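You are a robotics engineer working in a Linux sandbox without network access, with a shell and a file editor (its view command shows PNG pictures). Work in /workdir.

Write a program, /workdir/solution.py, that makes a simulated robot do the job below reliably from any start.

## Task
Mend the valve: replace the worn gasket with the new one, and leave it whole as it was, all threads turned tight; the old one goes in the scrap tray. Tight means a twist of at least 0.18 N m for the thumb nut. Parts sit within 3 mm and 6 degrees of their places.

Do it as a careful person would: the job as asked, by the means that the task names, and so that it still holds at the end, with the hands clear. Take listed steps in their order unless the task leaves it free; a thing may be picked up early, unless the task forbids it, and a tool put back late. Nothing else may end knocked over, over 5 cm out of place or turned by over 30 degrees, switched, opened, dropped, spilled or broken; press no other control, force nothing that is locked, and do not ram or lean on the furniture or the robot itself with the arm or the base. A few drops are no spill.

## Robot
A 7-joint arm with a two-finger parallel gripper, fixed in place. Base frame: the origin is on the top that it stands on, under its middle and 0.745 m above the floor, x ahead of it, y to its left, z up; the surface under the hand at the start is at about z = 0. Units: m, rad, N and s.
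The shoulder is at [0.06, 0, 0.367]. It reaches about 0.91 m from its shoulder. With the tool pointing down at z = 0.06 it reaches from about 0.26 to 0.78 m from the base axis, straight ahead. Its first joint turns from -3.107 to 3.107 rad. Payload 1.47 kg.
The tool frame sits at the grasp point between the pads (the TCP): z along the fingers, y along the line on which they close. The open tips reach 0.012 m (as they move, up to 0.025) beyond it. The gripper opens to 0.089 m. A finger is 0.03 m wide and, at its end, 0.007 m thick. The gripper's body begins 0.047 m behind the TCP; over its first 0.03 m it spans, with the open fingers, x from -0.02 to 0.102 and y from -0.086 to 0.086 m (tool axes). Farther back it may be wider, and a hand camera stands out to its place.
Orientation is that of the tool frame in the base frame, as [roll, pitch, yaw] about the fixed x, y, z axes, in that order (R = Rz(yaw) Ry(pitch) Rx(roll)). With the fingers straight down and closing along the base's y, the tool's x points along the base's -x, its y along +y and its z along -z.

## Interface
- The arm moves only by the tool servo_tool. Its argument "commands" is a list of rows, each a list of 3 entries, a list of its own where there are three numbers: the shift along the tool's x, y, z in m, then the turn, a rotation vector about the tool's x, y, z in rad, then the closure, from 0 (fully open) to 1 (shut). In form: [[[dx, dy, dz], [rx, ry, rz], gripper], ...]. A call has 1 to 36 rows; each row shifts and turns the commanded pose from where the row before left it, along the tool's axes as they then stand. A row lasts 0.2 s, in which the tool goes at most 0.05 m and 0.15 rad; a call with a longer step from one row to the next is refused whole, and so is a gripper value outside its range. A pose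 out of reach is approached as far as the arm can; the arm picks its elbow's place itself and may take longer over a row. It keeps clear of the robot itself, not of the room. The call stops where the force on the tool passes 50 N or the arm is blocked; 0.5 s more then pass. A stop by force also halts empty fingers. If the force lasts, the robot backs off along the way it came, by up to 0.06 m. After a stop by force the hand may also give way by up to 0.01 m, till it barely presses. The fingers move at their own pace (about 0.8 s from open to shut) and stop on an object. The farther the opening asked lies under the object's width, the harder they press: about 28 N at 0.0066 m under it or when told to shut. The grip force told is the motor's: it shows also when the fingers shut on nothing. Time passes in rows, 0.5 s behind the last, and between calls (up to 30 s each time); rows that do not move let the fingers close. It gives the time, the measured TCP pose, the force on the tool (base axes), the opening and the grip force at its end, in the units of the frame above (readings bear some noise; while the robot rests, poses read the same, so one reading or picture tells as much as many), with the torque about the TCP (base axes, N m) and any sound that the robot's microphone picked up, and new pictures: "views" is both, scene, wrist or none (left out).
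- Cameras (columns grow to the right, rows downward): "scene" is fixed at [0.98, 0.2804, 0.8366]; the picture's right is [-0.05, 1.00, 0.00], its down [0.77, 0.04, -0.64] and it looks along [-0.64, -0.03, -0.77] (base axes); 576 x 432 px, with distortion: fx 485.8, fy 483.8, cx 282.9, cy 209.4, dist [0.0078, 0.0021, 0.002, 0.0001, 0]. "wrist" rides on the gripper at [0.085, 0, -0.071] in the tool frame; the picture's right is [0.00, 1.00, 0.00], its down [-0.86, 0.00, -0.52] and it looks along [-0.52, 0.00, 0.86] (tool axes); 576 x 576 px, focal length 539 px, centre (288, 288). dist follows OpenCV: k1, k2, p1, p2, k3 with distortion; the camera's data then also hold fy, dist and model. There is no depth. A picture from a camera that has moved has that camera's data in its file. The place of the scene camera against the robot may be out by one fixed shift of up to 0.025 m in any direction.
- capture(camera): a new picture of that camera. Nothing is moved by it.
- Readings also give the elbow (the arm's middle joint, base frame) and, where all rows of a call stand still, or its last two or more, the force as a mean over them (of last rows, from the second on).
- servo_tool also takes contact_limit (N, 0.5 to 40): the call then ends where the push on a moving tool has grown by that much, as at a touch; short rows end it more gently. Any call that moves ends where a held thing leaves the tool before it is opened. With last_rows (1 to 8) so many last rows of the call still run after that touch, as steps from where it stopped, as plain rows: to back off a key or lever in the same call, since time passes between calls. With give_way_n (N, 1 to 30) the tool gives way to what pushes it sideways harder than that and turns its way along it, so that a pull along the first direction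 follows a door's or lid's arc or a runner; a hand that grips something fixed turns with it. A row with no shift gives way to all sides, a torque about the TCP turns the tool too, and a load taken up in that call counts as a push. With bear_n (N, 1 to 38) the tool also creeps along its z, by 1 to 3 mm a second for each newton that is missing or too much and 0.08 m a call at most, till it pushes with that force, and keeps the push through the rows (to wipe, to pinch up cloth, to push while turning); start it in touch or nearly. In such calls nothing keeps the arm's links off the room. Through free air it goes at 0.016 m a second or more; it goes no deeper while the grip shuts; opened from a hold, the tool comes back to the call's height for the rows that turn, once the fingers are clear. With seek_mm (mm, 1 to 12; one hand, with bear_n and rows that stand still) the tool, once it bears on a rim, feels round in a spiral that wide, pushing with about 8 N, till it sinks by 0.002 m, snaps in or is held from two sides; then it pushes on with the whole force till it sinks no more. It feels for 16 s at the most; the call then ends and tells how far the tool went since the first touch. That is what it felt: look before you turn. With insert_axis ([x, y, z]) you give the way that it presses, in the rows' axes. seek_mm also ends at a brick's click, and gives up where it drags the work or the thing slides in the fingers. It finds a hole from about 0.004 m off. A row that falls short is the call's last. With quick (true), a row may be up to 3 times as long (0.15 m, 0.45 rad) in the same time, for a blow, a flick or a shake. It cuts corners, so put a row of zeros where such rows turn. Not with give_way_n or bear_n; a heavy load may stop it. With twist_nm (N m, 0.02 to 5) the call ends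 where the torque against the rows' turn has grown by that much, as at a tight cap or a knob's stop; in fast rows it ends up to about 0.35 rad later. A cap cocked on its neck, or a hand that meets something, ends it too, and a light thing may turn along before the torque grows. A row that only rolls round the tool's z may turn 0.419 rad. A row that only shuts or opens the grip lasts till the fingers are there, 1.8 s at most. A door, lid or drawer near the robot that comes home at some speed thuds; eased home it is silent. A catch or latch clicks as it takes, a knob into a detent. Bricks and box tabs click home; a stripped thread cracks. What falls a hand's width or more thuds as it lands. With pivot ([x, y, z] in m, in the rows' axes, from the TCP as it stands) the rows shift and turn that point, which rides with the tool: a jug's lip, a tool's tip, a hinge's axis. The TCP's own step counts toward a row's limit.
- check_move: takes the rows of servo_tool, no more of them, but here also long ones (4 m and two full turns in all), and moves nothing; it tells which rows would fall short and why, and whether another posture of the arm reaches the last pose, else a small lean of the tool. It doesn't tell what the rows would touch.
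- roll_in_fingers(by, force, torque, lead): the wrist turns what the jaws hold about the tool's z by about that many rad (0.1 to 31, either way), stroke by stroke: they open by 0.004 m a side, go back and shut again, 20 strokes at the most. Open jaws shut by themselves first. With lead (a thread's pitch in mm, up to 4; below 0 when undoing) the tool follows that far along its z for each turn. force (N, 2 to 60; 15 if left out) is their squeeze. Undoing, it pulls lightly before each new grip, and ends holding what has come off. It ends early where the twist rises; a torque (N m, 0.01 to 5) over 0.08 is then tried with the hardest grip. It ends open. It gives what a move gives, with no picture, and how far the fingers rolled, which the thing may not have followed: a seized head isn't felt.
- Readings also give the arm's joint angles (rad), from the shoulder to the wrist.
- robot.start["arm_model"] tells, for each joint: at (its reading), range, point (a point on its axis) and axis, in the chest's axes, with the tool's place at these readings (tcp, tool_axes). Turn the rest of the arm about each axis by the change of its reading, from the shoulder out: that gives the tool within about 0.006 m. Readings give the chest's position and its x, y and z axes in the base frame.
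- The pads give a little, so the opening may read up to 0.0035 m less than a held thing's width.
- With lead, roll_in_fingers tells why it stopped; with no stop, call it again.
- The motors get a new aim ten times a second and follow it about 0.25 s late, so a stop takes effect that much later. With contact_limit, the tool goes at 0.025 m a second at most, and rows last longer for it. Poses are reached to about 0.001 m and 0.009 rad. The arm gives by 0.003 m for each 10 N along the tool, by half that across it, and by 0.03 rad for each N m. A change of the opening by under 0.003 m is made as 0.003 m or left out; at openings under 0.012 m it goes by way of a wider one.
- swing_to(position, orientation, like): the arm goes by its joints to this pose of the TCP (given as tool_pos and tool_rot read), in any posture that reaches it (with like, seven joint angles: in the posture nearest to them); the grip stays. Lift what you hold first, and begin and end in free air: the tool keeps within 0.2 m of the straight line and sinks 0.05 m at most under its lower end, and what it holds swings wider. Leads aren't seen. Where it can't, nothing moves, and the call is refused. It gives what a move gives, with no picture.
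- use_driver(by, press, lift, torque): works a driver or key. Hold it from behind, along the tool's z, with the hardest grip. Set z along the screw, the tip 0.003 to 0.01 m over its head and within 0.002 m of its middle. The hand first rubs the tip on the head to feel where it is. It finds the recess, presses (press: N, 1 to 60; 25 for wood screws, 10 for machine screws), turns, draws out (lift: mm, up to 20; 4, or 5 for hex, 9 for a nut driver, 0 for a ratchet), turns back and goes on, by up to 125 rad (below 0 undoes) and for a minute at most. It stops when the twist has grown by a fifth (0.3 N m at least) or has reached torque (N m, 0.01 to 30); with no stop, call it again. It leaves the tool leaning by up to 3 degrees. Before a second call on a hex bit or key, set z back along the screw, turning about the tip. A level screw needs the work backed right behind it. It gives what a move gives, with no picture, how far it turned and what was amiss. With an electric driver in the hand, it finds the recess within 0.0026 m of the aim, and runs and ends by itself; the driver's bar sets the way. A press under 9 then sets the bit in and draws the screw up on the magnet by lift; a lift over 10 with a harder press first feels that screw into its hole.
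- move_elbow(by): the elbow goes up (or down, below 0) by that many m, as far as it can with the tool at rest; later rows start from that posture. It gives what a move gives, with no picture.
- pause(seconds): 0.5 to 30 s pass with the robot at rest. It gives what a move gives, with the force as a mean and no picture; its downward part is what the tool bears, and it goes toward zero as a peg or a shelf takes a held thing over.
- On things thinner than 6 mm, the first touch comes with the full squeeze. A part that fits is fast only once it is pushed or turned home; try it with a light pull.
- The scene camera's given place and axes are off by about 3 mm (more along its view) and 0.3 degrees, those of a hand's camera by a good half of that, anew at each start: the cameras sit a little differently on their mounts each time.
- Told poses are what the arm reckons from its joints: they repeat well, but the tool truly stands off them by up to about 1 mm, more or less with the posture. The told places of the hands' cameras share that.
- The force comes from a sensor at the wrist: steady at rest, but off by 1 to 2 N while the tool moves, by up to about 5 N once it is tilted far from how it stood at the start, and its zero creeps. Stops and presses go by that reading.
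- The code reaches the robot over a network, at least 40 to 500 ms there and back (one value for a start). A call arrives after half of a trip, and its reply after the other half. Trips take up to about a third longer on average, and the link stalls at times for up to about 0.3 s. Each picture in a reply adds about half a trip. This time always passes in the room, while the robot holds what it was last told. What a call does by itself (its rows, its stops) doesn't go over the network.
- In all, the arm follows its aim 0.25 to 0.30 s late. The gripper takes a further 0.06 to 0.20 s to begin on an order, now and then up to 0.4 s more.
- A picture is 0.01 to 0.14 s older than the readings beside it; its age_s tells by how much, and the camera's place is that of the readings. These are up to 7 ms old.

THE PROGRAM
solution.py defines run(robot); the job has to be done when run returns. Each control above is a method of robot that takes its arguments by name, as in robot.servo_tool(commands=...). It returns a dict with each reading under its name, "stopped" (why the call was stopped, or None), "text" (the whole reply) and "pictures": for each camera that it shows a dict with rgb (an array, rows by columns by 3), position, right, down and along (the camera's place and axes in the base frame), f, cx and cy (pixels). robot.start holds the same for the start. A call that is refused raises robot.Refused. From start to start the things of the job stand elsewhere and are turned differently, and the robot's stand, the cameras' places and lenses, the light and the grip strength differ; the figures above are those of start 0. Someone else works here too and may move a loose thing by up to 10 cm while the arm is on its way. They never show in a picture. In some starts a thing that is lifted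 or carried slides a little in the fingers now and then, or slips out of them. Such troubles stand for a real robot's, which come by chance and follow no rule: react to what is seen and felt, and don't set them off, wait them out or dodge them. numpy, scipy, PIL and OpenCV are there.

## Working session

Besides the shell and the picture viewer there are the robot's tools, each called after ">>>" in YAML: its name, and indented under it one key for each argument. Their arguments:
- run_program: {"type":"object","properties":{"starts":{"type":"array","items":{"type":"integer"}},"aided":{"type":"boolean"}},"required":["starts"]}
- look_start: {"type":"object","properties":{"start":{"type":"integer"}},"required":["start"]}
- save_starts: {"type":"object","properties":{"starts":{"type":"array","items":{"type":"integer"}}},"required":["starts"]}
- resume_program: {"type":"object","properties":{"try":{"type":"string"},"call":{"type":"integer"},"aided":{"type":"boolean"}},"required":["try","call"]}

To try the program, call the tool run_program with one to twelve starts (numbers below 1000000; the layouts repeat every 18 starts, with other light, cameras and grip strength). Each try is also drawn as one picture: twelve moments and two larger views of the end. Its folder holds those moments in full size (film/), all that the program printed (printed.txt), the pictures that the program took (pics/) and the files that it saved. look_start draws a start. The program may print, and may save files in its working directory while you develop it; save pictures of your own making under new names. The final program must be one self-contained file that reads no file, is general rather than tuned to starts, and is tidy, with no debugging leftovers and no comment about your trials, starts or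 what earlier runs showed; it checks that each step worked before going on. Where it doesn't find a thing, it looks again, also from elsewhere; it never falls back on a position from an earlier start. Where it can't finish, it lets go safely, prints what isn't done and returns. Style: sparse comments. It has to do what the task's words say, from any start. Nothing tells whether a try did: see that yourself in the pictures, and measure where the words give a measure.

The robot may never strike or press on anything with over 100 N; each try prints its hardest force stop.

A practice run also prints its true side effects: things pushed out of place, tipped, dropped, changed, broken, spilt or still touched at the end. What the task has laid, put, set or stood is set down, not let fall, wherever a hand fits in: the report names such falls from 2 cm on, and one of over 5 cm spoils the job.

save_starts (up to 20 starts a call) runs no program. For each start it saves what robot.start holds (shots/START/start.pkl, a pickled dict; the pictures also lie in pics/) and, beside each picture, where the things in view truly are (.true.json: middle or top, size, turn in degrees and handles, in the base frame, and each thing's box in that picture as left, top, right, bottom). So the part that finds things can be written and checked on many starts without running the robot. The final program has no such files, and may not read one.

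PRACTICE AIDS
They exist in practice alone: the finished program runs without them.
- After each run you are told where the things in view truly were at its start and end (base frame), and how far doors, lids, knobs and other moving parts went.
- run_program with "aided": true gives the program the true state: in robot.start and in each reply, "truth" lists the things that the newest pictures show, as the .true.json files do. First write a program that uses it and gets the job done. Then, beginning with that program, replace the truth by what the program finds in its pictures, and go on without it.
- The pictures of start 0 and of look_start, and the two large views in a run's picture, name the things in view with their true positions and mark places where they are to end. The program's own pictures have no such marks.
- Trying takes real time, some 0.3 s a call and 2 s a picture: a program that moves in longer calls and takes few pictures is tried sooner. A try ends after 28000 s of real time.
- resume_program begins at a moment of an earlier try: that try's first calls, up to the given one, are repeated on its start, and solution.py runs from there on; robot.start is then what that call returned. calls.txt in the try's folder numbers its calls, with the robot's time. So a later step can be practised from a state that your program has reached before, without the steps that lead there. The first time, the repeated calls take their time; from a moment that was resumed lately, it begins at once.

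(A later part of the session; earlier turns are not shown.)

```bash
cd /workdir && cat src/f_bench.py
```

```text
WOOD = np.array([1.0, 0.8, 0.57])
CELL = 0.005
LEANING = [hand_at(0.04 * UP, 0.0, tilt) for tilt in (-0.5, 1.0)]  # as far as the hand can lean over the bench
STAND = [(np.array([0.1, y, 0.0]), 0.072, 0.105) for y in (-0.075, 0.005, 0.085, 0.165)]


def wood_colour(pictures, valve):
    """The colour of the bench round the valve, with green at 1."""
    ring = apply(valve, polar(np.array([[0.11], [0.125], [0.14]]), np.linspace(0, 2 * PI, 90)).reshape(-1, 3))
    rgb = np.vstack([sample(p.smooth, p.project(ring)[None])[0][p.read(p.clear, ring, False)] for p in pictures]) + 1
    rgb = rgb[(rgb[:, 0] > 1.2 * rgb[:, 2]) & (rgb[:, 0] < 250)]
    return np.median(rgb / rgb[:, 1:2], 0)


def wooden(picture):
    r, g, b = cv2.split(cv2.GaussianBlur(picture.smooth, (0, 0), 1.5) * picture.balance / WOOD.astype(np.float32) + 1)
    glare = ramp(picture.smooth[..., 0], 235, 255)
    return (np.abs(np.log(r / g) + 0.02 * glare) < 0.085) & (np.abs(np.log(b / g) - 0.02) < 0.13) & (g > 45)


def past_edge(pictures, grid):
    """The cells that lie, seen from the grid's middle, behind the longest straight edge."""
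    slope, count = np.zeros(grid.shape[:2], complex), np.zeros(grid.shape[:2])
    for picture in pictures:
        seen = ndimage.binary_erosion(picture.read(picture.clear, grid, False), iterations=3)
        shade = np.log(sample(picture.smooth, picture.project(grid))[..., 2] + 10)
        rise = ndimage.gaussian_filter(shade, 1, (1, 0)) + 1j * ndimage.gaussian_filter(shade, 1, (0, 1))
        slope += seen * ramp(abs(rise), 0.02, 0.05) * np.exp(2j * np.angle(rise))
        count += seen
    offsets, longest, past = (grid - grid.mean((0, 1))) / CELL, 0, count < 0
    for angle in np.radians(np.arange(0, 360, 0.75)):
        steps = np.maximum(offsets @ polar(1, angle), 0).astype(int)
        votes = abs(slope) / np.maximum(count, 1) * (abs(wrap(np.angle(slope) - 2 * angle)) < 0.4) * (steps > 20)
        lengths = ndimage.uniform_filter1d(np.bincount(steps.ravel(), votes.ravel()), 3)
        if lengths.max() > longest:
            longest, past = lengths.max(), steps >= lengths.argmax()
    return past


def depth_inside(mask):
    return CELL * (ndimage.distance_transform_edt(mask) - ndimage.distance_transform_edt(~mask))


def beside(points, middle):
    return np.hypot(points[..., 0] - middle[0], points[..., 1] - middle[1])


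def within_reach(points):
    return (points[..., 0] > -0.1) & (abs(beside(points, SHOULDER) - 0.53) < 0.38)


def stretch(wrist):
    reach = np.hypot(beside(wrist, SHOULDER), wrist[..., 2] - SHOULDER_Z)
    return 10 * np.maximum(abs(reach - 0.47) - 0.13, 0) + 150 * np.maximum(reach - ARM_LENGTH, 0)


def strain(hand):
    """A measure of how awkward a pose of the hand is for the arm; above 1 it is hardly in reach."""
    off = abs(wrap(heading_of(hand) - azimuth(hand)))
    return stretch(apply(hand, WRIST)) + 0.1 * off + 2 * ramp(off, 2.0, 3.0)


def lifted(hand, height):
    """The hand at that height, drawn in a little if the arm is too short for it."""
    rise = height - hand[2, 3]
    x, y, z = apply(hand, WRIST) - SHOULDER + (rise - SHOULDER_Z) * UP
    over = np.hypot(x, y) - np.sqrt(max(ARM_LENGTH ** 2 - z ** 2, 0))
    return frame(polar(-np.clip(over, 0, rise / 4), np.arctan2(y, x), rise)) @ hand


class Bench:
    """Where the bench top is bare, and what stands on it."""

    def __init__(self, valve, pictures, known):
        self.origin = valve[:3, 3] * [1, 1, 0] - [0.6, 0.6, 0]
        steps = np.arange(0, 1.2, CELL)
        x, y = np.meshgrid(steps, steps, indexing='ij')
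        self.grid = self.origin + np.stack([x, y, 0 * x], -1)
        votes = np.zeros(x.shape)
        for picture in pictures:
            eye = picture.eye[:3, 3]
            behind = Solid('', 0, 0.125, 0.1, at=valve).depth(eye, (self.grid - eye).reshape(-1, 3)).reshape(x.shape) < 1
            seen = picture.read(picture.clear, self.grid, False)
            votes += np.where(picture.read(wooden(picture), self.grid, False), 1.0, -0.9 * ~behind) * seen
        top, past = votes > 0, past_edge(pictures, self.grid)
        for middle, radius, _ in known:
            top |= beside(self.grid, middle) < radius + 0.012
        top = ndimage.binary_opening(ndimage.binary_closing(top) & ~past, iterations=2)
        labels, _ = ndimage.label(top)
        top = labels == labels[len(steps) // 2, len(steps) // 2]
        self.margin, self.space = depth_inside(top), depth_inside(ndimage.binary_closing(top | past, iterations=4))
        hull = cv2.convexHull(cv2.findNonZero(top.astype(np.uint8)))
        hull = cv2.fillConvexPoly(np.zeros(top.shape, np.uint8), hull, 1) > 0
        self.air = depth_inside(hull | ndimage.binary_dilation(past, iterations=10) | (beside(self.grid, SHOULDER) < 0.35))

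    def cells(self, points):
        ij = np.clip(np.rint((points - self.origin)[..., :2] / CELL), 0, len(self.grid) - 1).astype(int)
        return ij[..., 0], ij[..., 1]

    def inland(self, points):
        """How far the points lie from the bench's edge and from things unknown."""
        return self.margin[self.cells(points)]

    def airspace(self, points):
        """How far the points lie from where a wall could stand."""
        return self.air[self.cells(points)]

    def gap(self, points, things=()):
        """The room round the points, of which a little is left past the edge; things are (middle, radius, top)."""
        cells, rise = self.cells(points), points[..., 2] / 4
        room = np.maximum(self.margin[cells] + rise, np.minimum(self.space[cells] + rise, 0.008))
        room = np.minimum(room, self.air[cells])
        for middle, radius, top in things:
            room = np.minimum(room, np.maximum(beside(points, middle) - radius, points[..., 2] - top))
        return room

    def parking(self, part, things, shunned):
        """A bare place for the part, with room for the hand there and on the way, and off the shunned points."""
        start, places = part.middle, self.grid[::2, ::2].reshape(-1, 3)
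        places = places[(self.inland(places) > part.radius) & (abs(apart(places.T, SHOULDER) - 0.48) < 0.2)]
        if not len(places):
            raise Stuck(f'there is no room to set the {part.name} down')
        bearing = np.arctan2(places[:, 1], places[:, 0] - SHOULDER[0])
        radius = max(part.radius, part.hold.opening / 2 + 0.012)
        room = self.gap(places, things) - radius
        lane = self.inland(places[:, None] + np.linspace(0, 0.8, 9)[:, None] * (start - places)[:, None]).min(1)
        low = np.vstack([apply(T, HAND) for T in (part.hold.frames[:1] if part.upright else LEANING)])
        headings = bearing[:, None, None] + np.linspace(-1.8, 1.8, 9)[:, None] + np.arctan2(low[:, 1], low[:, 0])
        hand = places[:, None, None] + polar(np.hypot(low[:, 0], low[:, 1]), headings, low[:, 2])
        wrists = hand[:, :, len(HAND) - 1::len(HAND)]
        ease = 3 * np.minimum(self.gap(hand, things).min(2) - 0.015, 0) - 0.02 * stretch(wrists).max(2)
        worth = (np.minimum(room, 0.025) + 3 * np.minimum(room - 0.012, 0) + 0.5 * np.minimum(lane - radius, 0.06)
                 + ease.max(1) - 0.05 * apart(places.T, start)
                 - 0.1 * np.maximum(0.38 - apart(places.T, SHOULDER), 0) - 0.3 * np.maximum(abs(bearing) - 1.3, 0))
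        for point in shunned:
            worth -= 0.015 * (beside(places, point) < 0.04)
        return places[worth.argmax()]
```

```bash
cd /workdir && sed -n 1,330p src/g_job.py
```

```text
PITCH = 0.001
NUT_TURNS = 6.1
SEEN = 0.35
TALLEST = 0.29
MEDDLING = 0.11  # how far someone else may have moved a loose thing
# Where a part is to go: its poses, the height from which it is felt down, and how closely it has to lie.
Place = namedtuple('Place', 'poses lead slack')


class Site:
    """What is known of the workplace, and how to get about in it."""

    def __init__(self, robot):
        self.arm = Arm(robot)
        self.handle, self.nuts, self.lid, self.rotor, self.worn, self.new = make_parts()
        self.parts = [self.handle, *self.nuts, self.lid, self.rotor, self.worn, self.new]
        self.valve = self.tray = self.bench = self.load = None

    def things(self, *without):
        """(middle, radius, top) of what is known to stand on the bench."""
        things = list(STAND)
        for part in self.parts:
            if part.pose is not None and part not in without:
                things += part.bulk()
        if self.valve is not None:
            things += [(self.valve[:3, 3], 0.1, 0.05), (self.valve[:3, 3], 0.062, 0.08)]
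            things += [(stud, 0.014, 0.098) for stud in apply(self.valve, polar(STUD_CIRCLE, STUD_ANGLES))]
        if self.tray is not None:
            things += [(apply(self.tray @ T, np.array([0.037, 0.037, 0])), 0.055, 0.022) for T in turns(4)]
        return things

    def travel(self, goal):
        """Gets the hand to the goal, by way of a change of posture if the arm has wound itself up."""
        try:
            self.cross(goal)
        except Cramped:
            self.arm.untwist(azimuth(goal))
            self.cross(goal)

    def cross(self, goal):
        """Goes up, across and down, so that the hand and its load pass over everything."""
        arm, load = self.arm, self.load
        low = np.vstack([HAND, fingertips(arm.opening), *([apply(load.held, load.hull)] if load else [])])
        points = np.vstack([apply(T, low) - T[2, 3] * UP for T in [arm.aim, *way(arm.aim, goal, 0.02)]])
        height = max(arm.aim[2, 3], goal[2, 3], 0.01 - points[:, 2].min())
        for middle, radius, top in self.things(load):
            height = np.max(top + 0.018 - points[beside(points, middle) < radius + 0.015, 2], initial=height)
        if self.bench:
            height = np.max(TALLEST - points[self.bench.gap(points + height * UP) < -0.01, 2], initial=height)
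        charted = self.bench is not None and self.bench.airspace(points).min() > 0
        stops = lifted(arm.aim, height), lifted(goal, height), goal
        for stop, go in zip(stops, (arm.move, arm.move if charted else arm.approach, arm.approach)):
            if max(differ(arm.aim, stop)) > 0.002:
                go(stop)

    def viewpoint(self, point, distance, shift, lowest=0.0):
        """An easy pose of the hand that has the point in view, and how hard it is to take up."""
        options = []
        for tilt in np.arange(-0.2, 1.35, 0.1):
            hand = hand_at(point + shift, azimuth(frame(point)), tilt) @ frame(-LENS - distance * LENS_AXIS)
            hand[2, 3] = max(hand[2, 3], lowest)
            air = self.bench.airspace(apply(hand, HAND)).min() if self.bench else np.inf
            options.append((strain(hand) + 0.3 * abs(tilt - 0.3) + 100 * max(0.02 - air, 0), hand))
        return min(options, key=lambda option: option[0])

    def look(self, point, distance, shift=(0, 0, 0)):
        """A picture of the point from that far, or from high up where there is no room."""
        cost, hand = self.viewpoint(point, distance, shift)
        if self.bench is None or cost > 3 or self.bench.gap(apply(hand, HAND), self.things()).min() < 0.005:
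            cost, hand = self.viewpoint(point, 0.45, shift, TALLEST + 0.03)
        if cost > 3:
            raise Blocked('there is no place to look from')
        self.arm.opening = FULL_OPEN
        self.travel(hand)
        return self.arm.picture()

    def views(self, middle):
        """Pictures from high above, of the middle first and then of rings round it."""
        offsets = [np.zeros(3), *polar(0.2, np.arange(6) * PI / 3), *polar(0.38, np.arange(10) * PI / 5)]
        for point in middle * [1, 1, 0] + np.array(offsets):
            if within_reach(point):
                with suppress(Blocked):
                    yield self.look(point, 0.5)

    def search(self, name, spot, least, middle, pictures=()):
        """The best sighting in the given pictures, or else the first one on a look round."""
        found, views = best_of(map(spot, pictures)), self.views(middle)
        while found.quality < least:
            picture = next(views, None)
            if picture is None:
                raise Stuck(f'the {name} is nowhere to be seen')
            found = spot(picture)
        return found.pose

    def survey(self):
        arm = self.arm
        scene = arm.picture('scene')
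        rough = self.search('valve', spot_valve, 0.35, SHOULDER + [0.4, 0, 0], [scene])
        bearing, pictures = azimuth(rough), []
        station = SHOULDER + polar(max(apart(rough[:3, 3], SHOULDER), 0.36), bearing, 0.34)
        for heading in bearing + np.array([2.36, 0.79, -0.79, -2.36]):
            self.travel(hand_at(station + polar(0.04, heading), heading))
            pictures.append(arm.picture())
        arm.balance = (WOOD / WOOD[1] / wood_colour(pictures, rough)).astype(np.float32)
        for picture in pictures:
            picture.balance = arm.balance
        self.measure_valve(pictures, rough)
        at = self.valve[:3, 3]
        self.tray = self.search('scrap tray', spot_tray, 0.3, at, [*pictures, scene])
        pictures += [self.look(point, 0.45) for point in ((self.tray[:3, 3] + at) / 2, self.tray[:3, 3])]
        self.tray = self.search('scrap tray', spot_tray, 0.7, self.tray[:3, 3], pictures)

        def spot_gasket(picture):
            return best_of(self.new.standing(picture, lambda places: places[beside(places, at) > 0.02][:5]))

        self.new.pose = self.search('new gasket', spot_gasket, 0.5, at, pictures)
        self.bench = Bench(self.valve, pictures, self.things())

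    def measure_valve(self, pictures, rough):
        """Finds the valve and the camera's own error together, from far and near at several headings."""
        arm, sightings = self.arm, []

        def sight(picture, guess, accuracy):
            if guess.quality < 0.35:
                return guess
            found = locate([picture], lambda T: VALVE, [guess.pose], (0.004, 0.004, 0.002, 0, 0, 0.05))
            if found.quality >= 0.55:
                sightings.append((picture, found.pose, accuracy))
            return found

        self.search('valve', lambda picture: sight(picture, spot_valve(picture), 0.001), 0.55, rough[:3, 3], pictures)
        valve, _ = calibrate(sightings, arm.mount)
        for off in (-2.1, 0.0, 2.1):
            self.travel(hand_at(valve[:3, 3] + 0.215 * UP, azimuth(valve) + off))
            sight(arm.picture(), Fit(1.0, valve), 0.0003)
        self.valve, arm.mount = calibrate(sightings, arm.mount)
        for picture in pictures:
            picture.eye = picture.hand @ arm.mount
        seats = [HANDLE_Z * UP, *polar(STUD_CIRCLE, STUD_ANGLES, NUT_Z), LID_Z * UP, ROTOR_Z * UP, GASKET_Z * UP]
        for part, seat in zip(self.parts, seats):
            part.pose = part.home = self.valve @ frame(seat)

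    def match(self, part, picture, guess, spread, **about):
        upright = lean_of(guess) < TIPPED
        solids = part.solids if upright else [*part.shape(guess), *part.marks]
        found = locate([picture], lambda T: solids + placed(BODY, inv(T) @ self.valve), [guess], spread, **about)
        pose = part.turned_like(found.pose, guess)
        if part is self.rotor and upright:
            pose = pose @ level((0, 0, 0), rib_turn(picture, pose))
        return Fit(found.quality, pose)

    def see(self, part):
        """Looks at the part from where the hand is; tells how far it is from where it was thought."""
        found = self.match(part, self.arm.picture(), part.pose, (0.003, 0.003, 0.0005, 0, 0, 0.08))
        if found.quality < (SEEN if part.upright else 0.7 * SEEN):
            raise Lost(f'the {part.name} is not where it was')
        shift, _ = differ(found.pose, part.pose)
        part.pose = found.pose
        return shift

    def see_in_hand(self, part):
        """Measures how the part sits in the fingers; tells whether it shows there."""
        picture, hand = self.arm.picture(), self.arm.pose
        pads = hand @ frame((0, 0, 0.015))
        still, slid = (self.match(part, picture, hand @ part.held, spread, about=lambda T: pads) for spread in
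                       ((0.001, 0.0005, 0.0007, 0.005, 0.01, 0.02), (0.003, 0.001, 0.004, 0.02, 0.1, 0.08)))
        found = slid if slid.quality > still.quality + 0.1 else still
        if found.quality > SEEN:
            part.pose, part.held = found.pose, inv(hand) @ found.pose
        return found.quality > SEEN

    def find(self, part):
        """Looks round for the part, whichever way up it lies."""
        ruled_out = [other.middle for other in self.parts if other is not part and other.name == part.name]
        for picture in self.views(part.middle):
            for quality, rough in self.sightings(part, picture, ruled_out):
                middle = apply(rough, part.heart)
                if quality > 0.45 and all(np.linalg.norm(middle - other) > 0.012 for other in ruled_out):
                    if self.examine(part, rough):
                        return
                    ruled_out.append(middle)
        raise Stuck(f'the {part.name} is nowhere to be seen')

    def recheck(self, point, radius, without=None):
        """Looks at the loose parts that someone could have moved to there; tells whether any was moved."""
        def shows(picture):
            return self.match(part, picture, part.pose, (0.002, 0.002, 0.001, 0, 0, 0.05)).quality > 0.45

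        pictures, moved = [], False
        for part in self.parts:
            near = part.middle[2] < 0.05 and apart(part.middle, point) < radius + part.radius + MEDDLING
            if near and part is not without and not any(map(shows, pictures)):
                pictures += islice(self.views(part.middle), 1)
                if not any(map(shows, pictures[-1:])):
                    self.find(part)
                    moved = True
        return moved

    def sightings(self, part, picture, ruled_out):
        def choose(places):
            places = places[within_reach(places)]
            for other in ruled_out:
                places = places[np.linalg.norm(picture.project(places) - picture.project(other), axis=1) > 14]
            return places[np.argsort(self.bench.inland(places) < -0.03, kind='stable')[:5]]

        for guess in part.pose, part.home:
            if guess is not None:
                yield self.match(part, picture, guess, (0.004, 0.004, 0.004, 0.08, 0.08, 0.1))
        yield from part.standing(picture, choose)
        yield from part.lying(picture, choose, self.valve)

    def examine(self, part, rough):
        """Makes out from three near views how the part lies; tells whether it is there at all."""
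        middle, pictures = apply(rough, part.heart), []
        for shift in polar(0.06, STUD_ANGLES):
            with suppress(Blocked):
                pictures.append(self.look(middle, 0.28, shift))
        if len(pictures) < 2:
            return False
        found = part.make_out(pictures, [rough, *(frame(middle) @ T for T in part.attitudes)], self.valve)
        if found.quality < 0.45:
            return False
        part.pose = part.turned_like(part.settled(pictures, found, self.valve), part.pose)
        return True


class Job(Site):
    """Handles the parts."""

    def __init__(self, robot):
        super().__init__(robot)
        self.gape = FULL_OPEN  # the opening that lets go of what was last gripped
        self.origin = None  # the place from which the load was taken
        self.target = None  # the pose that the hand was last making for
        self.tried = []  # poses of the hand that did not lead to the goal

    def round_about(self, part, pose):
        """The things near that pose of the part, but for those that it sits in or on."""
        middle = apply(pose, part.heart)
        return [thing for thing in self.things(part) if thing[1] < apart(thing[0], middle) < 0.4]

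    def awkward(self, hand, opening, things):
        """How hard it is to bring the hand to that pose."""
        room = self.bench.gap(apply(hand, np.vstack([HAND, fingertips(opening)])), things).min()
        tried = sum(distance < 0.012 and angle < 0.4 for distance, angle in (differ(hand, T) for T in self.tried))
        return strain(hand) + 100 * max(0.012 - room, 0) + 1000 * max(-headroom(hand, opening), 0) + 2 * tried

    def best_grip(self, part, goals):
        here, there = self.round_about(part, part.pose), self.round_about(part, goals[0])

        def cost(grip):
            novel = part.habit is not None and not np.allclose(grip, part.habit)
            return (self.awkward(part.pose @ grip, part.hold.opening, here) + 0.3 * novel
                    + min(self.awkward(T @ grip, part.hold.opening, there) for T in goals))

        return min(part.hold.frames, key=cost)

    def reach(self, part, grip, hold):
        """Brings the open fingers round the part, following it if it is moved meanwhile."""
        def backed(distance):
            return frame(distance * axis + hold.slide * aside) @ part.pose @ grip

        arm, self.target = self.arm, part.pose @ grip
        arm.opening = self.gape = hold.opening
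        axis = part.pose[:3, 2] if part.upright else UP
        aside = polar(1, np.arctan2(part.pose[1, 2], part.pose[0, 2]))
        tips = apply(self.target, fingertips(hold.opening))
        above = (apply(part.pose, part.hull) @ axis).max() - (tips @ axis).min() + 0.008
        self.travel(backed(above + 0.04))
        if arm.twisted:
            arm.untwist(azimuth(self.target))
        for _ in range(4):
            self.travel(backed(above + 0.04))
            if self.see(part) < 0.006:
                arm.approach(backed(above))
                if self.see(part) < 0.002:
                    break
        else:
            raise Lost(f'the {part.name} does not keep still')
        for goal, direction in [(backed(0), axis), (part.pose @ grip, aside)][:2 if hold.slide else 1]:
            if not (arm.glide(goal, 5, 0.003, direction) or arm.glide(goal, 8, axis=direction)):
                if differ(arm.aim, goal)[0] > 0.003:
                    raise Blocked(f'the fingers would not go round the {part.name}')

    def pick(self, part, grip, hold):
        """Grips the part, frees it and lifts it clear."""
        arm = self.arm
        self.reach(part, grip, hold)
        part.held = inv(arm.pose) @ part.pose
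        arm.set_fingers(0.0)
        if abs(arm.width - hold.width) > 0.0035 or not self.see_in_hand(part) and part.upright:
            raise Blocked(f'the {part.name} could not be gripped')
        at_home = part.at_home
        if at_home and part.habit is None:
            part.home, part.habit = part.pose, grip
        if at_home and part in self.nuts:
            self.unscrew(part)
        arm.holding, self.load = True, part
        self.origin = Place([part.pose], part.lead if at_home else 0.012, 0.0)
        arm.move(raised(arm.aim, self.origin.lead + 0.008), 0.003 if part is self.handle else 0.01)

    def release(self):
        self.load = None
        self.arm.set_fingers(self.gape)
        self.arm.move(raised(self.arm.aim, 0.04), 0.015)

    def put(self, part, place):
        """Lowers the held part until it rests in its place."""
        arm, things = self.arm, self.round_about(part, place.poses[0])
        goal = min(place.poses, key=lambda T: self.awkward(T @ inv(part.held), self.gape, things))
        self.target = goal @ inv(part.held)
        self.travel(raised(self.target, place.lead + 0.008))
        nudges = polar(np.linspace(0.001, 0.002, 8), np.arange(8) * 2.4) if place.slack < 0.01 else []
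        for nudge in [np.zeros(3), np.zeros(3), *nudges]:
            self.see_in_hand(part)
            hand = frame(nudge) @ goal @ inv(part.held)
            arm.approach(raised(hand, place.lead + 0.003))
            for limit in (4, 8):
                if arm.glide(raised(hand, -0.008), limit):
                    raise Blocked(f'nothing bears the {part.name}')
                part.pose = arm.pose @ part.held
                if part.pose[2, 3] < goal[2, 3] + 0.002:
                    return
            arm.move(raised(arm.aim, hand[2, 3] - arm.aim[2, 3] + place.lead + 0.008), 0.01)
        raise Blocked(f'the {part.name} would not go into its place')

    def best_pinch(self, part):
        def cost(hold, grip, slight):
```

```bash
cd /workdir && sed -n 331,800p src/g_job.py
```

```text
            aside = frame(hold.slide * part.pose[:3, 2] * [1, 1, 0])
            return (slight + min(left for _, left in part.layings(inv(grip), hold.opening))
                    + max(self.awkward(T @ part.pose @ grip, hold.opening, here) for T in (np.eye(4), aside)))

        here = self.round_about(part, part.pose)
        options = [(hold, *pinch) for hold in part.pinch_holds for pinch in part.pinches(hold)]
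        if not options:
            raise Stuck(f'there is no hold on the {part.name} as it lies')
        return min(options, key=lambda option: cost(*option))[:2]

    def hemmed_in(self, part, grip):
        """Whether the part has to be brought into the open by another grip first."""
        here = self.round_about(part, part.pose)
        usual = self.awkward(part.pose @ grip, part.hold.opening, here)
        if usual < 2.5 or part.at_home or not part.pinch_holds:
            return False
        hold, other = self.best_pinch(part)
        return self.awkward(part.pose @ other, hold.opening, here) < usual - 1.5

    def best_laying(self, part, spots):
        """The hand's pose that lays the held part most upright, and leaves room to turn it further."""
        there, options = self.round_about(part, spots[0]), []
        layings = list(part.layings(part.held, self.gape))
        for spot in spots:
            tight = np.mean([self.awkward(spot @ T, self.gape, there) for T in LEANING])
            options += [(left + tight + self.awkward(spot @ T, self.gape, there), spot @ T) for T, left in layings]
        return min(options, key=lambda option: option[0])[1]

    def turn_over(self, part):
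        """Picks the part up with the hand leaning one way, and sets it down leaning the other."""
        spots = self.parking(part).poses
        hold, grip = self.best_pinch(part)
        self.pick(part, grip, hold)
        self.target = self.best_laying(part, spots)
        self.travel(raised(self.target, 0.025))
        self.arm.glide(raised(self.target, -0.001), 4)
        part.pose = self.arm.pose @ part.held
        if self.arm.pose[2, 3] > self.target[2, 3] + 0.006:
            raise Blocked(f'the {part.name} would not go down on the bench')
        self.gape = min(hold.opening + hold.slide, FULL_OPEN)
        self.release()

    def bare_spot(self, part):
        """Where to set the part down; the big parts that are still to come off choose first."""
        booked = []
        for other in self.lid, self.rotor, part:
            if other is part or other.habit is None:
                spot = self.bench.parking(other, self.things(other) + booked, [T[:3, 3] for T in self.tried])
                if other is part:
                    return spot
                booked.append((spot, other.radius, other.height))

    def parking(self, part):
        spot = self.bare_spot(part)
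        if self.recheck(spot, part.radius, part):
            spot = self.bare_spot(part)
        return Place([frame(spot) @ T for T in turns(18)], 0.004, 0.012)

    def free_hand(self):
        """Puts what is held back where it came from, or else down where it is, and lets go."""
        arm, part = self.arm, self.load
        with suppress(Stuck):
            try:
                if arm.holding:
                    self.put(part, self.origin)
            except Blocked:
                arm.glide(raised(arm.aim, -part.bottom(arm.aim @ part.held)), 4, 0.004)
        if part:
            part.pose = arm.pose @ part.held
        with suppress(Blocked):
            self.release()

    def carry(self, part, where, fasten=None):
        """Takes the part to its place, and starts over when it is lost or the way is barred."""
        place, puts = where(part), 0
        for _ in range(20):
            offsets = [np.array(differ(part.pose, T)) / [1, 25] for T in place.poses]
            if not fasten and min(map(max, offsets)) < place.slack * np.clip(puts / 3, 1, 2):
                return
            try:
                grip = self.best_grip(part, place.poses)
                if not part.upright or self.hemmed_in(part, grip):
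                    self.turn_over(part)
                    self.find(part)
                    continue
                self.pick(part, grip, part.hold)
                self.put(part, place)
                if fasten:
                    return fasten(part)
                self.release()
                puts += 1
                self.see(part)
            except (Lost, Blocked) as setback:
                target, before, gripped = self.target, part.pose, self.load is not None
                self.free_hand()
                self.find(part)
                if isinstance(setback, Blocked) or not gripped and differ(part.pose, before)[0] < 0.003:
                    self.tried.append(target)
                    self.recheck(target[:3, 3], 0.06, part)
                place = where(part)
        raise Stuck(f'the {part.name} could not be brought to its place')

    def stroke(self, nut, sense, **guards):
        """Turns the nut by as much as the wrist allows: 1 does it up, -1 undoes it."""
        arm = self.arm
        arm.opening, arm.holding, self.load = nut.hold.opening, False, None
        arm.roll(-sense * arm.roll_room()[sense < 0], start=hand_at(nut.pose[:3, 3] + 0.034 * UP, heading_of(arm.aim)))
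        arm.trim()
        arm.opening, start = 0.0, coordinates(arm.aim)[3]
        free = arm.roll(sense * arm.roll_room()[sense > 0], PITCH, **guards)
        if arm.width < nut.hold.width - 0.004:
            raise Lost('a thumb nut is not between the fingers')
        nut.pose = raised(nut.pose, PITCH * (coordinates(arm.aim)[3] - start) / (2 * PI))
        return free

    def withstands(self, pull):
        """Whether the gripped thing stays put under a pull; if not, it is left lifted."""
        hand = self.arm.aim
        if self.arm.glide(raised(hand, 0.006), pull):
            return False
        self.arm.glide(hand, 10)
        return True

    def unscrew(self, nut):
        for _ in range(16):
            self.stroke(nut, -1)
            nut.held = inv(self.arm.aim) @ nut.pose
            if nut.pose[2, 3] - nut.home[2, 3] > NUT_TURNS * PITCH and not self.withstands(6):
                return
        raise Blocked('a thumb nut would not come off')

    def start_thread(self, nut):
        """Turns the held nut back and then onto its stud, and tries it with a light pull."""
        arm = self.arm
        seat, (back, on) = raised(arm.aim @ nut.held, -0.0005), arm.roll_room()
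        angles = [(-a, 0) for a in np.arange(0, back, 0.14)] + [(a - back, a) for a in np.arange(0, back + on, 0.14)]
        arm.follow([level(seat[:3, 3] - PITCH * turned / (2 * PI) * UP, -angle) @ frame(-seat[:3, 3])
                    @ seat @ inv(nut.held) for angle, turned in angles])
        nut.pose = raised(nut.home, PITCH * (NUT_TURNS - (back + on) / (2 * PI)))
        if not self.withstands(4):
            raise Blocked('the thread did not take')

    def do_up(self, nut):
        self.start_thread(nut)
        for _ in range(16):
            step = 0.41 if nut.pose[2, 3] - nut.home[2, 3] > 1.2 * PITCH else 0.15
            if not self.stroke(nut, 1, step=step, twist_nm=0.18) and self.tighten(nut):
                if nut.pose[2, 3] - nut.home[2, 3] > 2.5 * PITCH:
                    break
                return self.release()
        raise Blocked('a thumb nut would not come tight on the lid')

    def tighten(self, nut):
        """Turns on in small steps until the twist holds; tells whether it does."""
        arm = self.arm
        if arm.roll_room()[1] < 1.5:
            arm.set_fingers(nut.hold.opening)
            arm.roll(-1.5)
            arm.set_fingers(0.0)
        twists = []
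        while len(twists) < 18 and (len(twists) < 2 or min(twists[-2:]) < 0.27):
            arm.roll(0.07, PITCH)
            twists.append(arm.twist)
        return min(twists[-2:]) >= 0.27 or np.median(twists[-7:]) > 0.2

    def take_off(self, part):
        self.carry(part, self.parking)

    def put_on(self, part, count=1, lift=0.0, fasten=None):
        poses = [raised(part.home, lift) @ T for T in turns(count)]
        self.carry(part, lambda _: Place(poses, part.lead, 0.003), fasten)

    def screw_on(self, nut):
        self.put_on(nut, 24, NUT_TURNS * PITCH, self.do_up)

    def scrap(self, gasket):
        def in_tray(_):
            self.tray = self.search('scrap tray', spot_tray, 0.5, self.tray[:3, 3])
            return Place([raised(self.tray, 0.004) @ T for T in turns(18)], 0.022, 0.02)

        self.carry(gasket, in_tray)
        self.new.home = gasket.home

    def snap_on(self, handle):
        arm = self.arm
        arm.replies = ''
        for _ in range(5):
            self.put_on(handle, lift=0.0007)
            top = hand_at(handle.pose[:3, 3] + (handle.height + 0.025) * UP, azimuth(handle.pose))
            with suppress(Lost, Blocked):
                self.travel(raised(top, 0.02))
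                arm.set_fingers(0.0)
                arm.glide(raised(top, -0.004), 3)
                arm.follow([arm.aim] * 20, bear_n=38, give_way_n=2)
                arm.move(raised(arm.aim, 0.04), 0.015)
            if 'snap' in arm.replies:
                return
            self.find(handle)
        raise Stuck('the handle did not snap on')

    def inspect(self):
        def whole(picture):
            return locate([picture], lambda T: VALVE, [self.valve], (0.002, 0.002, 0.001, 0, 0, 0.02))

        if self.recheck(self.worn.middle, 0.0):
            self.scrap(self.worn)
        self.search('whole valve', whole, 0.55, self.valve[:3, 3])

    def steps(self):
        return [('look the valve over', self.survey),
                ('pull the handle off', self.take_off, self.handle),
                *((f'undo nut {k}', self.take_off, nut) for k, nut in enumerate(self.nuts, 1)),
                ('lift the lid off', self.take_off, self.lid),
                ('lift the rotor out', self.take_off, self.rotor),
                ('put the worn gasket in the scrap tray', self.scrap, self.worn),
                ('fit the new gasket', self.put_on, self.new, 5),
                ('put the rotor back', self.put_on, self.rotor),
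                ('put the lid back', self.put_on, self.lid),
                *((f'do up nut {k}', self.screw_on, nut) for k, nut in enumerate(self.nuts, 1)),
                ('press the handle on', self.snap_on, self.handle),
                ('check the result', self.inspect)]

    def withdraw(self):
        self.free_hand()
        with suppress(Blocked):
            self.arm.move(raised(self.arm.aim, max(TALLEST - self.arm.aim[2, 3], 0)))


def run(robot):
    job = Job(robot)
    steps = job.steps()
    try:
        while steps:
            _, step, *arguments = steps[0]
            step(*arguments)
            steps.pop(0)
    except Stuck as reason:
        print(f'Stopped: {reason}. Not done: {", ".join(name for name, *_ in steps)}.')
    job.withdraw()
```

```bash
cd /workdir && cat sim.py && cat log.py && cat drop.py stress.py extra1.py
```

```text
import sys
exec(open('/workdir/dev.py').read())
class R: start = pickle.load(open('/workdir/shots/0/start.pkl', 'rb'))
JOBS = pickle.load(open('/workdir/jobs.pkl', 'rb'))
class FakeArm:
    holding = False
    def glide(s, goal, *a, **k): s.pose = s.aim = raised(goal, 0.001); return False
class Sim(Job):
    def __init__(s, k):
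        super().__init__(R); d = JOBS[k]
        s.valve, s.tray, s.new.pose = d['valve'], d['tray'], d['new']
        s.bench = Bench.__new__(Bench)
        for n in ('origin', 'grid', 'margin', 'space', 'air'): setattr(s.bench, n, d[n])
        seats = [HANDLE_Z * UP, *polar(STUD_CIRCLE, STUD_ANGLES, NUT_Z), LID_Z * UP, ROTOR_Z * UP, GASKET_Z * UP]
        for part, seat in zip(s.parts, seats): part.pose = part.home = s.valve @ frame(seat)
        s.arm = FakeArm(); s.log = []
    def recheck(s, *a): return False
    def feasible(s, hand, opening, things):
        pts = apply(hand, np.vstack([HAND, fingertips(opening)]))
        return s.bench.gap(pts, things).min() > -0.006 and strain(hand) < 1.4 and headroom(hand, opening) > -0.002
    def pick(s, part, grip, hold):
        s.target = part.pose @ grip; s.gape = hold.opening; s.part = part
        s.log.append('pick w%.0f t%.2f' % (hold.width * 1000, coordinates(s.target)[5]))
        if not s.feasible(s.target, hold.opening, s.round_about(part, part.pose)): raise Blocked('x')
        part.held = inv(grip)
    def travel(s, goal):
        s.log[-1] += ' lay r%.2f off%.1f t%.2f' % tuple(coordinates(s.target)[[1, 3, 5]])
        if not s.feasible(s.target, s.gape, s.round_about(s.part, s.target @ s.part.held)): raise Blocked('x')
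    def release(s): pass
REST = {'handle': ((33, 0), (143, 106), (181, 180)), 'thumb nut': ((33, 0), (62, 52), (125, 90), (181, 180)), 'rotor': ((62, 0), (181, 120)), 'lid': ((75, 0), (181, 155))}
def settle(part, rng):
    lean = np.degrees(lean_of(part.pose))
    rest = next(r for top, r in REST[part.name] if lean < top)
    if part.name == 'handle' and 33 < lean < 75 and rng.random() < 0.4: rest = 180
    z = part.pose[:3, 2]; axis = np.cross(UP, z); axis /= np.linalg.norm(axis) + 1e-9
    R_ = frame(turn=axis * np.radians(rest - lean)) @ part.pose
    T = R_.copy(); T[:3, 3] += part.middle - apply(R_, part.heart) + polar(np.radians(rest - lean) * 0.015, np.arctan2(z[1], z[0]))
    part.pose = raised(T, -part.bottom(T))
    return lean, rest
def trial(k, name, seed, verbose=False):
    rng = np.random.default_rng(seed * 100 + k)
    j = Sim(k)
    order = [j.handle, *j.nuts, j.lid, j.rotor]
    part = {'handle': j.handle, 'nut': j.nuts[2], 'lid': j.lid, 'rotor': j.rotor}[name]
    for p in order[:order.index(part)]:
        p.pose, p.habit = frame(j.bare_spot(p)), p.hold.frames[0]
    spot = j.bare_spot(part); part.habit = part.hold.frames[0]
    lean = rng.choice([r for _, r in REST[part.name][1:]])
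    while True:
        at = spot + rng.random() * (j.valve[:3, 3] - spot) + rng.normal(size=3) * 0.04 * np.array([1, 1, 0])
        T = level(at, rng.uniform(0, 7)) @ frame(turn=(np.radians(lean), 0, 0)) @ frame(-part.heart)
        part.pose = raised(T, -part.bottom(T))
        if j.bench.gap(apply(part.pose, part.hull), j.things(part)).min() > 0 and j.bench.inland(at) > 0.02: break
    out = [str(lean)]
    for n in range(8):
        before = part.pose
        try:
            j.turn_over(part)
            lean, rest = settle(part, rng); out.append('%d>%d' % (lean, rest))
            if rest == 0: break
        except Blocked:
            part.pose = before; j.tried.append(j.target); out.append('B')
        except Stuck:
            out.append('STUCK'); break
    if verbose: print(k, name, 'r%.2f' % apart(at, SHOULDER), ' '.join(out), '|', '; '.join(j.log[:4]))
    return n + 1 if out[-1].endswith('>0') else 99
if __name__ == '__main__':
    name, seeds = sys.argv[1], int(sys.argv[2])
    res = [trial(k, name, seed, len(sys.argv) > 3) for seed in range(seeds) for k in range(18)]
    print(name, dict(zip(*[a.tolist() for a in np.unique(res, return_counts=True)])))


# ---- development log ----
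import time as _time
_T = {}
def _show(T):
    return '%s %s' % (np.round(T[:3, 3] * 1000, 1).tolist(), np.round(np.degrees([T[2, 1], -T[2, 0], yaw_of(T)]), 1).tolist())
_NAMES = {'handle': 'valve handle', 'lid': 'valve lid', 'rotor': 'valve rotor'}
def _truth(part, pose):
    ts = [t for t in _T.get('now', []) if t['name'] == _NAMES.get(part.name, part.name) and 'centre' in t]
    if not ts: return ''
    t = min(ts, key=lambda t: apart(t['centre'], pose[:3, 3]))
    c = np.array(t['centre'], float)
    mine = apply(pose, np.array([0, 0, part.height / 2]))
    if part.name == 'lid': mine = mine + polar(0.014, np.radians(t['yaw'] + 90))
    dy = np.degrees(wrap(yaw_of(pose) - np.radians(t['yaw']), 2 * PI / 5 if part.fold == 5 else 2 * PI)) if part.name != 'thumb nut' else 0
    return '| true %s yaw %s tilt %s err %s dyaw %.1f' % (t['centre'], t['yaw'], t['tilt'], np.round((mine - c) * 1000, 1).tolist(), dy)
class _Robot:
    def __init__(self, robot): self._r = robot; self.n = 0
    def __getattr__(self, name):
        f = getattr(self._r, name)
        if name in ('start', 'Refused'): return f
        def call(**kw):
            self.n += 1; _T['n'] = self.n
            try:
                o = f(**kw)
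            except self._r.Refused as e:
                self.n -= 1; _p('REFUSED', name, str(e)[:300]); raise
            if 'time_s' in o: _T['t'] = o['time_s']
            if name == 'capture' and 'truth' in o: _T['now'] = o['truth']
            heard = [l for l in o['text'].split('\n') if 'heard' in l]
            heard += [l for l in o['text'].split('\n') if 'out of reach' in l]
            if name == 'swing_to': _p('SWING', o['joint angles'])
            if name != 'capture' and (o.get('stopped') or heard):
                _p('   ', name, {k: v for k, v in kw.items() if k != 'commands'}, 'z', o['tool_pos'][2], 'F', o['force'], 'T', o['wrist_torque'][2], 'w', o['gripper_width'], heard, (o.get('stopped') or '').replace('the force on the tool changed by as much as was asked', 'touch').replace('the commanded pose', 'cp')[:90])
            return o
        return call
_LOG = []
def _p(*a): _LOG.append(' '.join(map(str, ('%3d %6.1f' % (_T.get('n', 0), _T.get('t', 0)), *a))))
def _hook(cls, name, before=None, after=None):
    f = getattr(cls, name, None)
    if f is None: return
    def g(self, *a, **k):
        if before: before(self, *a, **k)
        r = f(self, *a, **k)
        if after: after(self, r, *a, **k)
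        return r
    setattr(cls, name, g)
_PICS = []
def _pic(s, p, *a, **k):
    p.index = len(_PICS)
    _PICS.append(dict(n=_T['n'], eye=p.eye, hand=p.hand, opening=p.opening, balance=p.balance, truth=_T.get('now'), matches=[]))
_hook(Arm, 'picture', after=_pic)
def _m(self, r, part, picture, *a, **k):
    _T.setdefault('q', []).append(round(float(r.quality), 2)); _T['pic'] = picture.index
    _PICS[picture.index]['matches'].append((part.name, a, tuple(r), self.valve))
def _q(): return '#%d %s' % (_T.get('pic', 0), _T.pop('q', []))
_hook(Site, 'match', after=_m)
_hook(Site, 'see', after=lambda s, r, part, *a, **k: _p('  see', part.name, _q(), 'shift %.1f' % (r * 1000), _show(part.pose), _truth(part, part.pose)))
def _ih(s, part): _T['held'] = part.held
_hook(Site, 'see_in_hand', before=_ih, after=lambda s, r, part: _p('  hand', part.name, _q(), 'chg', _show(inv(_T['held']) @ part.held), 'w', s.arm.width, s.arm.now['grip_force'], _truth(part, part.pose)))
_hook(Site, 'find', before=lambda s, part, *a, **k: _p('FIND', part.name), after=lambda s, r, part, *a, **k: _p('  found', _q(), _show(part.pose), 'lean %.0f' % np.degrees(lean_of(part.pose)), _truth(part, part.pose)))
_hook(Site, 'examine', before=lambda s, part, rough: _p('  EXAMINE', part.name, _show(rough), 'lean %.0f' % np.degrees(lean_of(rough)), _truth(part, rough)), after=lambda s, r, part, rough: _p('  examined', r))
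def _mo(part, r, pictures, guesses, valve):
    _p('    make_out', len(pictures), 'q %.2f' % r.quality, r.pose is not None and (_show(r.pose), 'lean %.0f' % np.degrees(lean_of(r.pose)), 'bottom %.1f' % (1000 * part.bottom(r.pose))), '#', [p.index for p in pictures])
_hook(Part, 'make_out', after=_mo)
_hook(Job, 'carry', before=lambda s, part, *a, **k: _p('CARRY', part.name))
_hook(Job, 'turn_over', before=lambda s, part: _p('TURNOVER', part.name), after=lambda s, r, part: _p('  turned', _show(part.pose), 'lean %.0f' % np.degrees(lean_of(part.pose)), 'hand', np.round(coordinates(s.target), 2)))
_hook(Job, 'reach', before=lambda s, part, grip, hold: _p('  reach', part.name, np.round(coordinates(part.pose @ grip), 2), 'awk %.2f' % s.awkward(part.pose @ grip, hold.opening, s.round_about(part, part.pose))))
_hook(Job, 'start_thread', after=lambda s, r, nut: _p('  thread taken'))
_hook(Job, 'unscrew', after=lambda s, r, nut: _p('  unscrewed', round((nut.pose[2, 3] - nut.home[2, 3]) * 1000, 1)))
_hook(Job, 'put', after=lambda s, r, part, *a, **k: _p('  put', _show(part.pose), 'home', part.home is not None and _show(part.home), 'q', s.arm.now['joint angles']))
_hook(Site, 'survey', after=lambda s, r: _p('valve', _show(s.valve), 'lens', np.round(s.arm.mount[:3, 3] * 1000, 1), 'tray', _show(s.tray), 'new', _show(s.new.pose)))
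_hook(Site, 'recheck', after=lambda s, r, *a: _p('  recheck', _q(), 'MOVED' * r))
def _tw(s, r, angle, *a, **k):
    if abs(angle) < 0.2: _T.setdefault('tw', []).append(s.twist)
_hook(Arm, 'roll', after=_tw)
_hook(Job, 'tighten', after=lambda s, r, nut: _p('  tighten', r, _T.pop('tw', []), 'z', round(nut.pose[2, 3] - nut.home[2, 3], 4), 'w', s.arm.width))
_hook(Arm, 'untwist', before=lambda s, st: _p('UNTWIST' + ' LOADED' * s.holding, s.now['joint angles'], np.round(coordinates(s.aim), 2)))
def _mv(s, goal, *a, **k): _T['top'] = max(_T.get('top', 0), goal[2, 3])
_hook(Arm, 'move', before=_mv)
_hook(Site, 'travel', before=lambda s, g: _T.update(top=0), after=lambda s, r, g: _p('    at', np.round(coordinates(g)[[0, 1, 2, 3, 5]], 2), 'over %.2f' % _T['top'], np.round(s.arm.now['joint angles'], 2)))
def _exi(self, *a):
    _p('RAISE', type(self).__name__.upper(), *a); Exception.__init__(self, *a)
    if 'slipped' in a[0] and 'truth' in _T['robot'].start:
        for cam in 'scene', 'wrist':
            _p('   seen', cam, [(t['name'], t['centre'], t['yaw'], t['tilt']) for t in _T['robot'].capture(camera=cam)['truth'] if 'centre' in t and 'tray' not in t['name'] and t['name'] != 'leaflet'])
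            _PICS.append(dict(n=_T['n'], truth=_T['now']))
Stuck.__init__ = _exi
_run = run
def run(robot):
    t0 = _time.process_time(); _T['robot'] = robot
    try:
        _run(_Robot(robot))
    finally:
        import pickle; pickle.dump(_PICS, open('pics.pkl', 'wb'))
        _p('END cpu', round(_time.process_time() - t0))
        open('log.txt', 'w').write('\n'.join(_LOG) + '\n')
    print(_LOG[-1], {k: n for k in ('FIND', 'UNTWIST', 'BLOCKED', 'CRAMPED', 'slipped', 'TURNOVER', 'REFUSED', 'MOVED') if (n := sum(k in l for l in _LOG))})


# ---- development: let go of the load in mid-carry ----
_D = dict(left=None, chance=lambda part: 0.0, rng=None, seed=0)
_follow = Arm.follow
def _dfollow(self, poses, **guards):
    if _D['left'] is None or not self.holding or guards:
        return _follow(self, poses, **guards)
    n = _D['left']
    if n >= len(poses):
        _D['left'] -= len(poses)
        return _follow(self, poses, **guards)
    _D['left'] = None
    some = [self.aim, *poses[:n + 3]][:37]
    wide = min(self.width + 0.012, FULL_OPEN)
    rows = [row(a, b, 0.0 if k < n else wide) for k, (a, b) in enumerate(zip(some, some[1:]))]
    self.now = self.robot.servo_tool(commands=rows)
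    self.aim, self.holding, self.opening = some[-1], False, wide
    self.now = self.robot.servo_tool(commands=[row(self.aim, self.aim, wide)] * 3)
    _p('INJECTED at', _show(self.aim))
    raise Lost('it slipped out of the fingers')
Arm.follow = _dfollow
def _arm_drop(job, r, part, *a, **k):
    if _D['rng'] is None:
        _D['rng'] = np.random.default_rng(int(np.asarray(_T['robot'].start['pictures']['scene']['rgb']).sum()) + _D['seed'])
    _D['left'] = int(_D['rng'].integers(5, 20)) if _D['rng'].random() < _D['chance'](part) else None
_hook(Job, 'pick', after=_arm_drop)


# ---- development: drop parts again and again ----
_D['once'] = False
def _chance(part):
    was, _D['once'] = _D['once'], False
    return float(was)
_D['chance'] = _chance
_RES = []
def _cycle(job, part, count, fold=1):
    for k in range(count):
        _D['once'] = True
        n0 = len(_LOG); _p('CYCLE', part.name, k)
        job.tried = []
        try:
            if k % 2 == 0: job.take_off(part)
            else: job.put_on(part, fold, 0.0007 * (part is job.handle))
            ok = True
        except Stuck as e:
            ok = False
        new = _LOG[n0:]
        lean = [l.split('lean ')[1].split()[0] for l in new if '  found' in l]
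        _RES.append('%s%d:%s%s' % (part.name.split()[0], k, '/'.join(lean[:8]), '' if ok else ' FAIL'))
        if not ok:
            job.free_hand()
            if apart(part.middle, job.valve[:3, 3]) < 0.1 and part is not job.handle: raise Stuck('in the way')
            return
def _steps(job):
    S = [('survey', job.survey)]
    def add(part, n, fold=1): S.append((part.name, _cycle, job, part, n, fold) if n else (part.name, job.take_off, part))
    add(job.handle, _N['handle'])
    if any(_N[k] for k in ('lid', 'rotor', 'worn')):
        for nut in job.nuts: add(nut, 0)
        add(job.lid, _N['lid'])
    if any(_N[k] for k in ('rotor', 'worn')): add(job.rotor, _N['rotor'])
    if _N['worn']: add(job.worn, _N['worn'], 5)
    return S
Job.steps = _steps
_run2 = run
def run(robot):
    _run2(robot); print(' '.join(_RES))
def _count(job, part, *a, **k): _D['k'] = _D.get('k', -1) + 1
_hook(Job, 'carry', before=_count)
def _chance(part):
    if 'plan' not in _D: _D['plan'] = set(map(int, _D['rng'].choice([0, 4, 5, 6, 7, 8, 9, 13], 4, replace=False)))
    if _D['k'] in _D['plan']:
        _D['plan'].remove(_D['k']); return 1.0
    return 0.0
_D['chance'] = _chance
```

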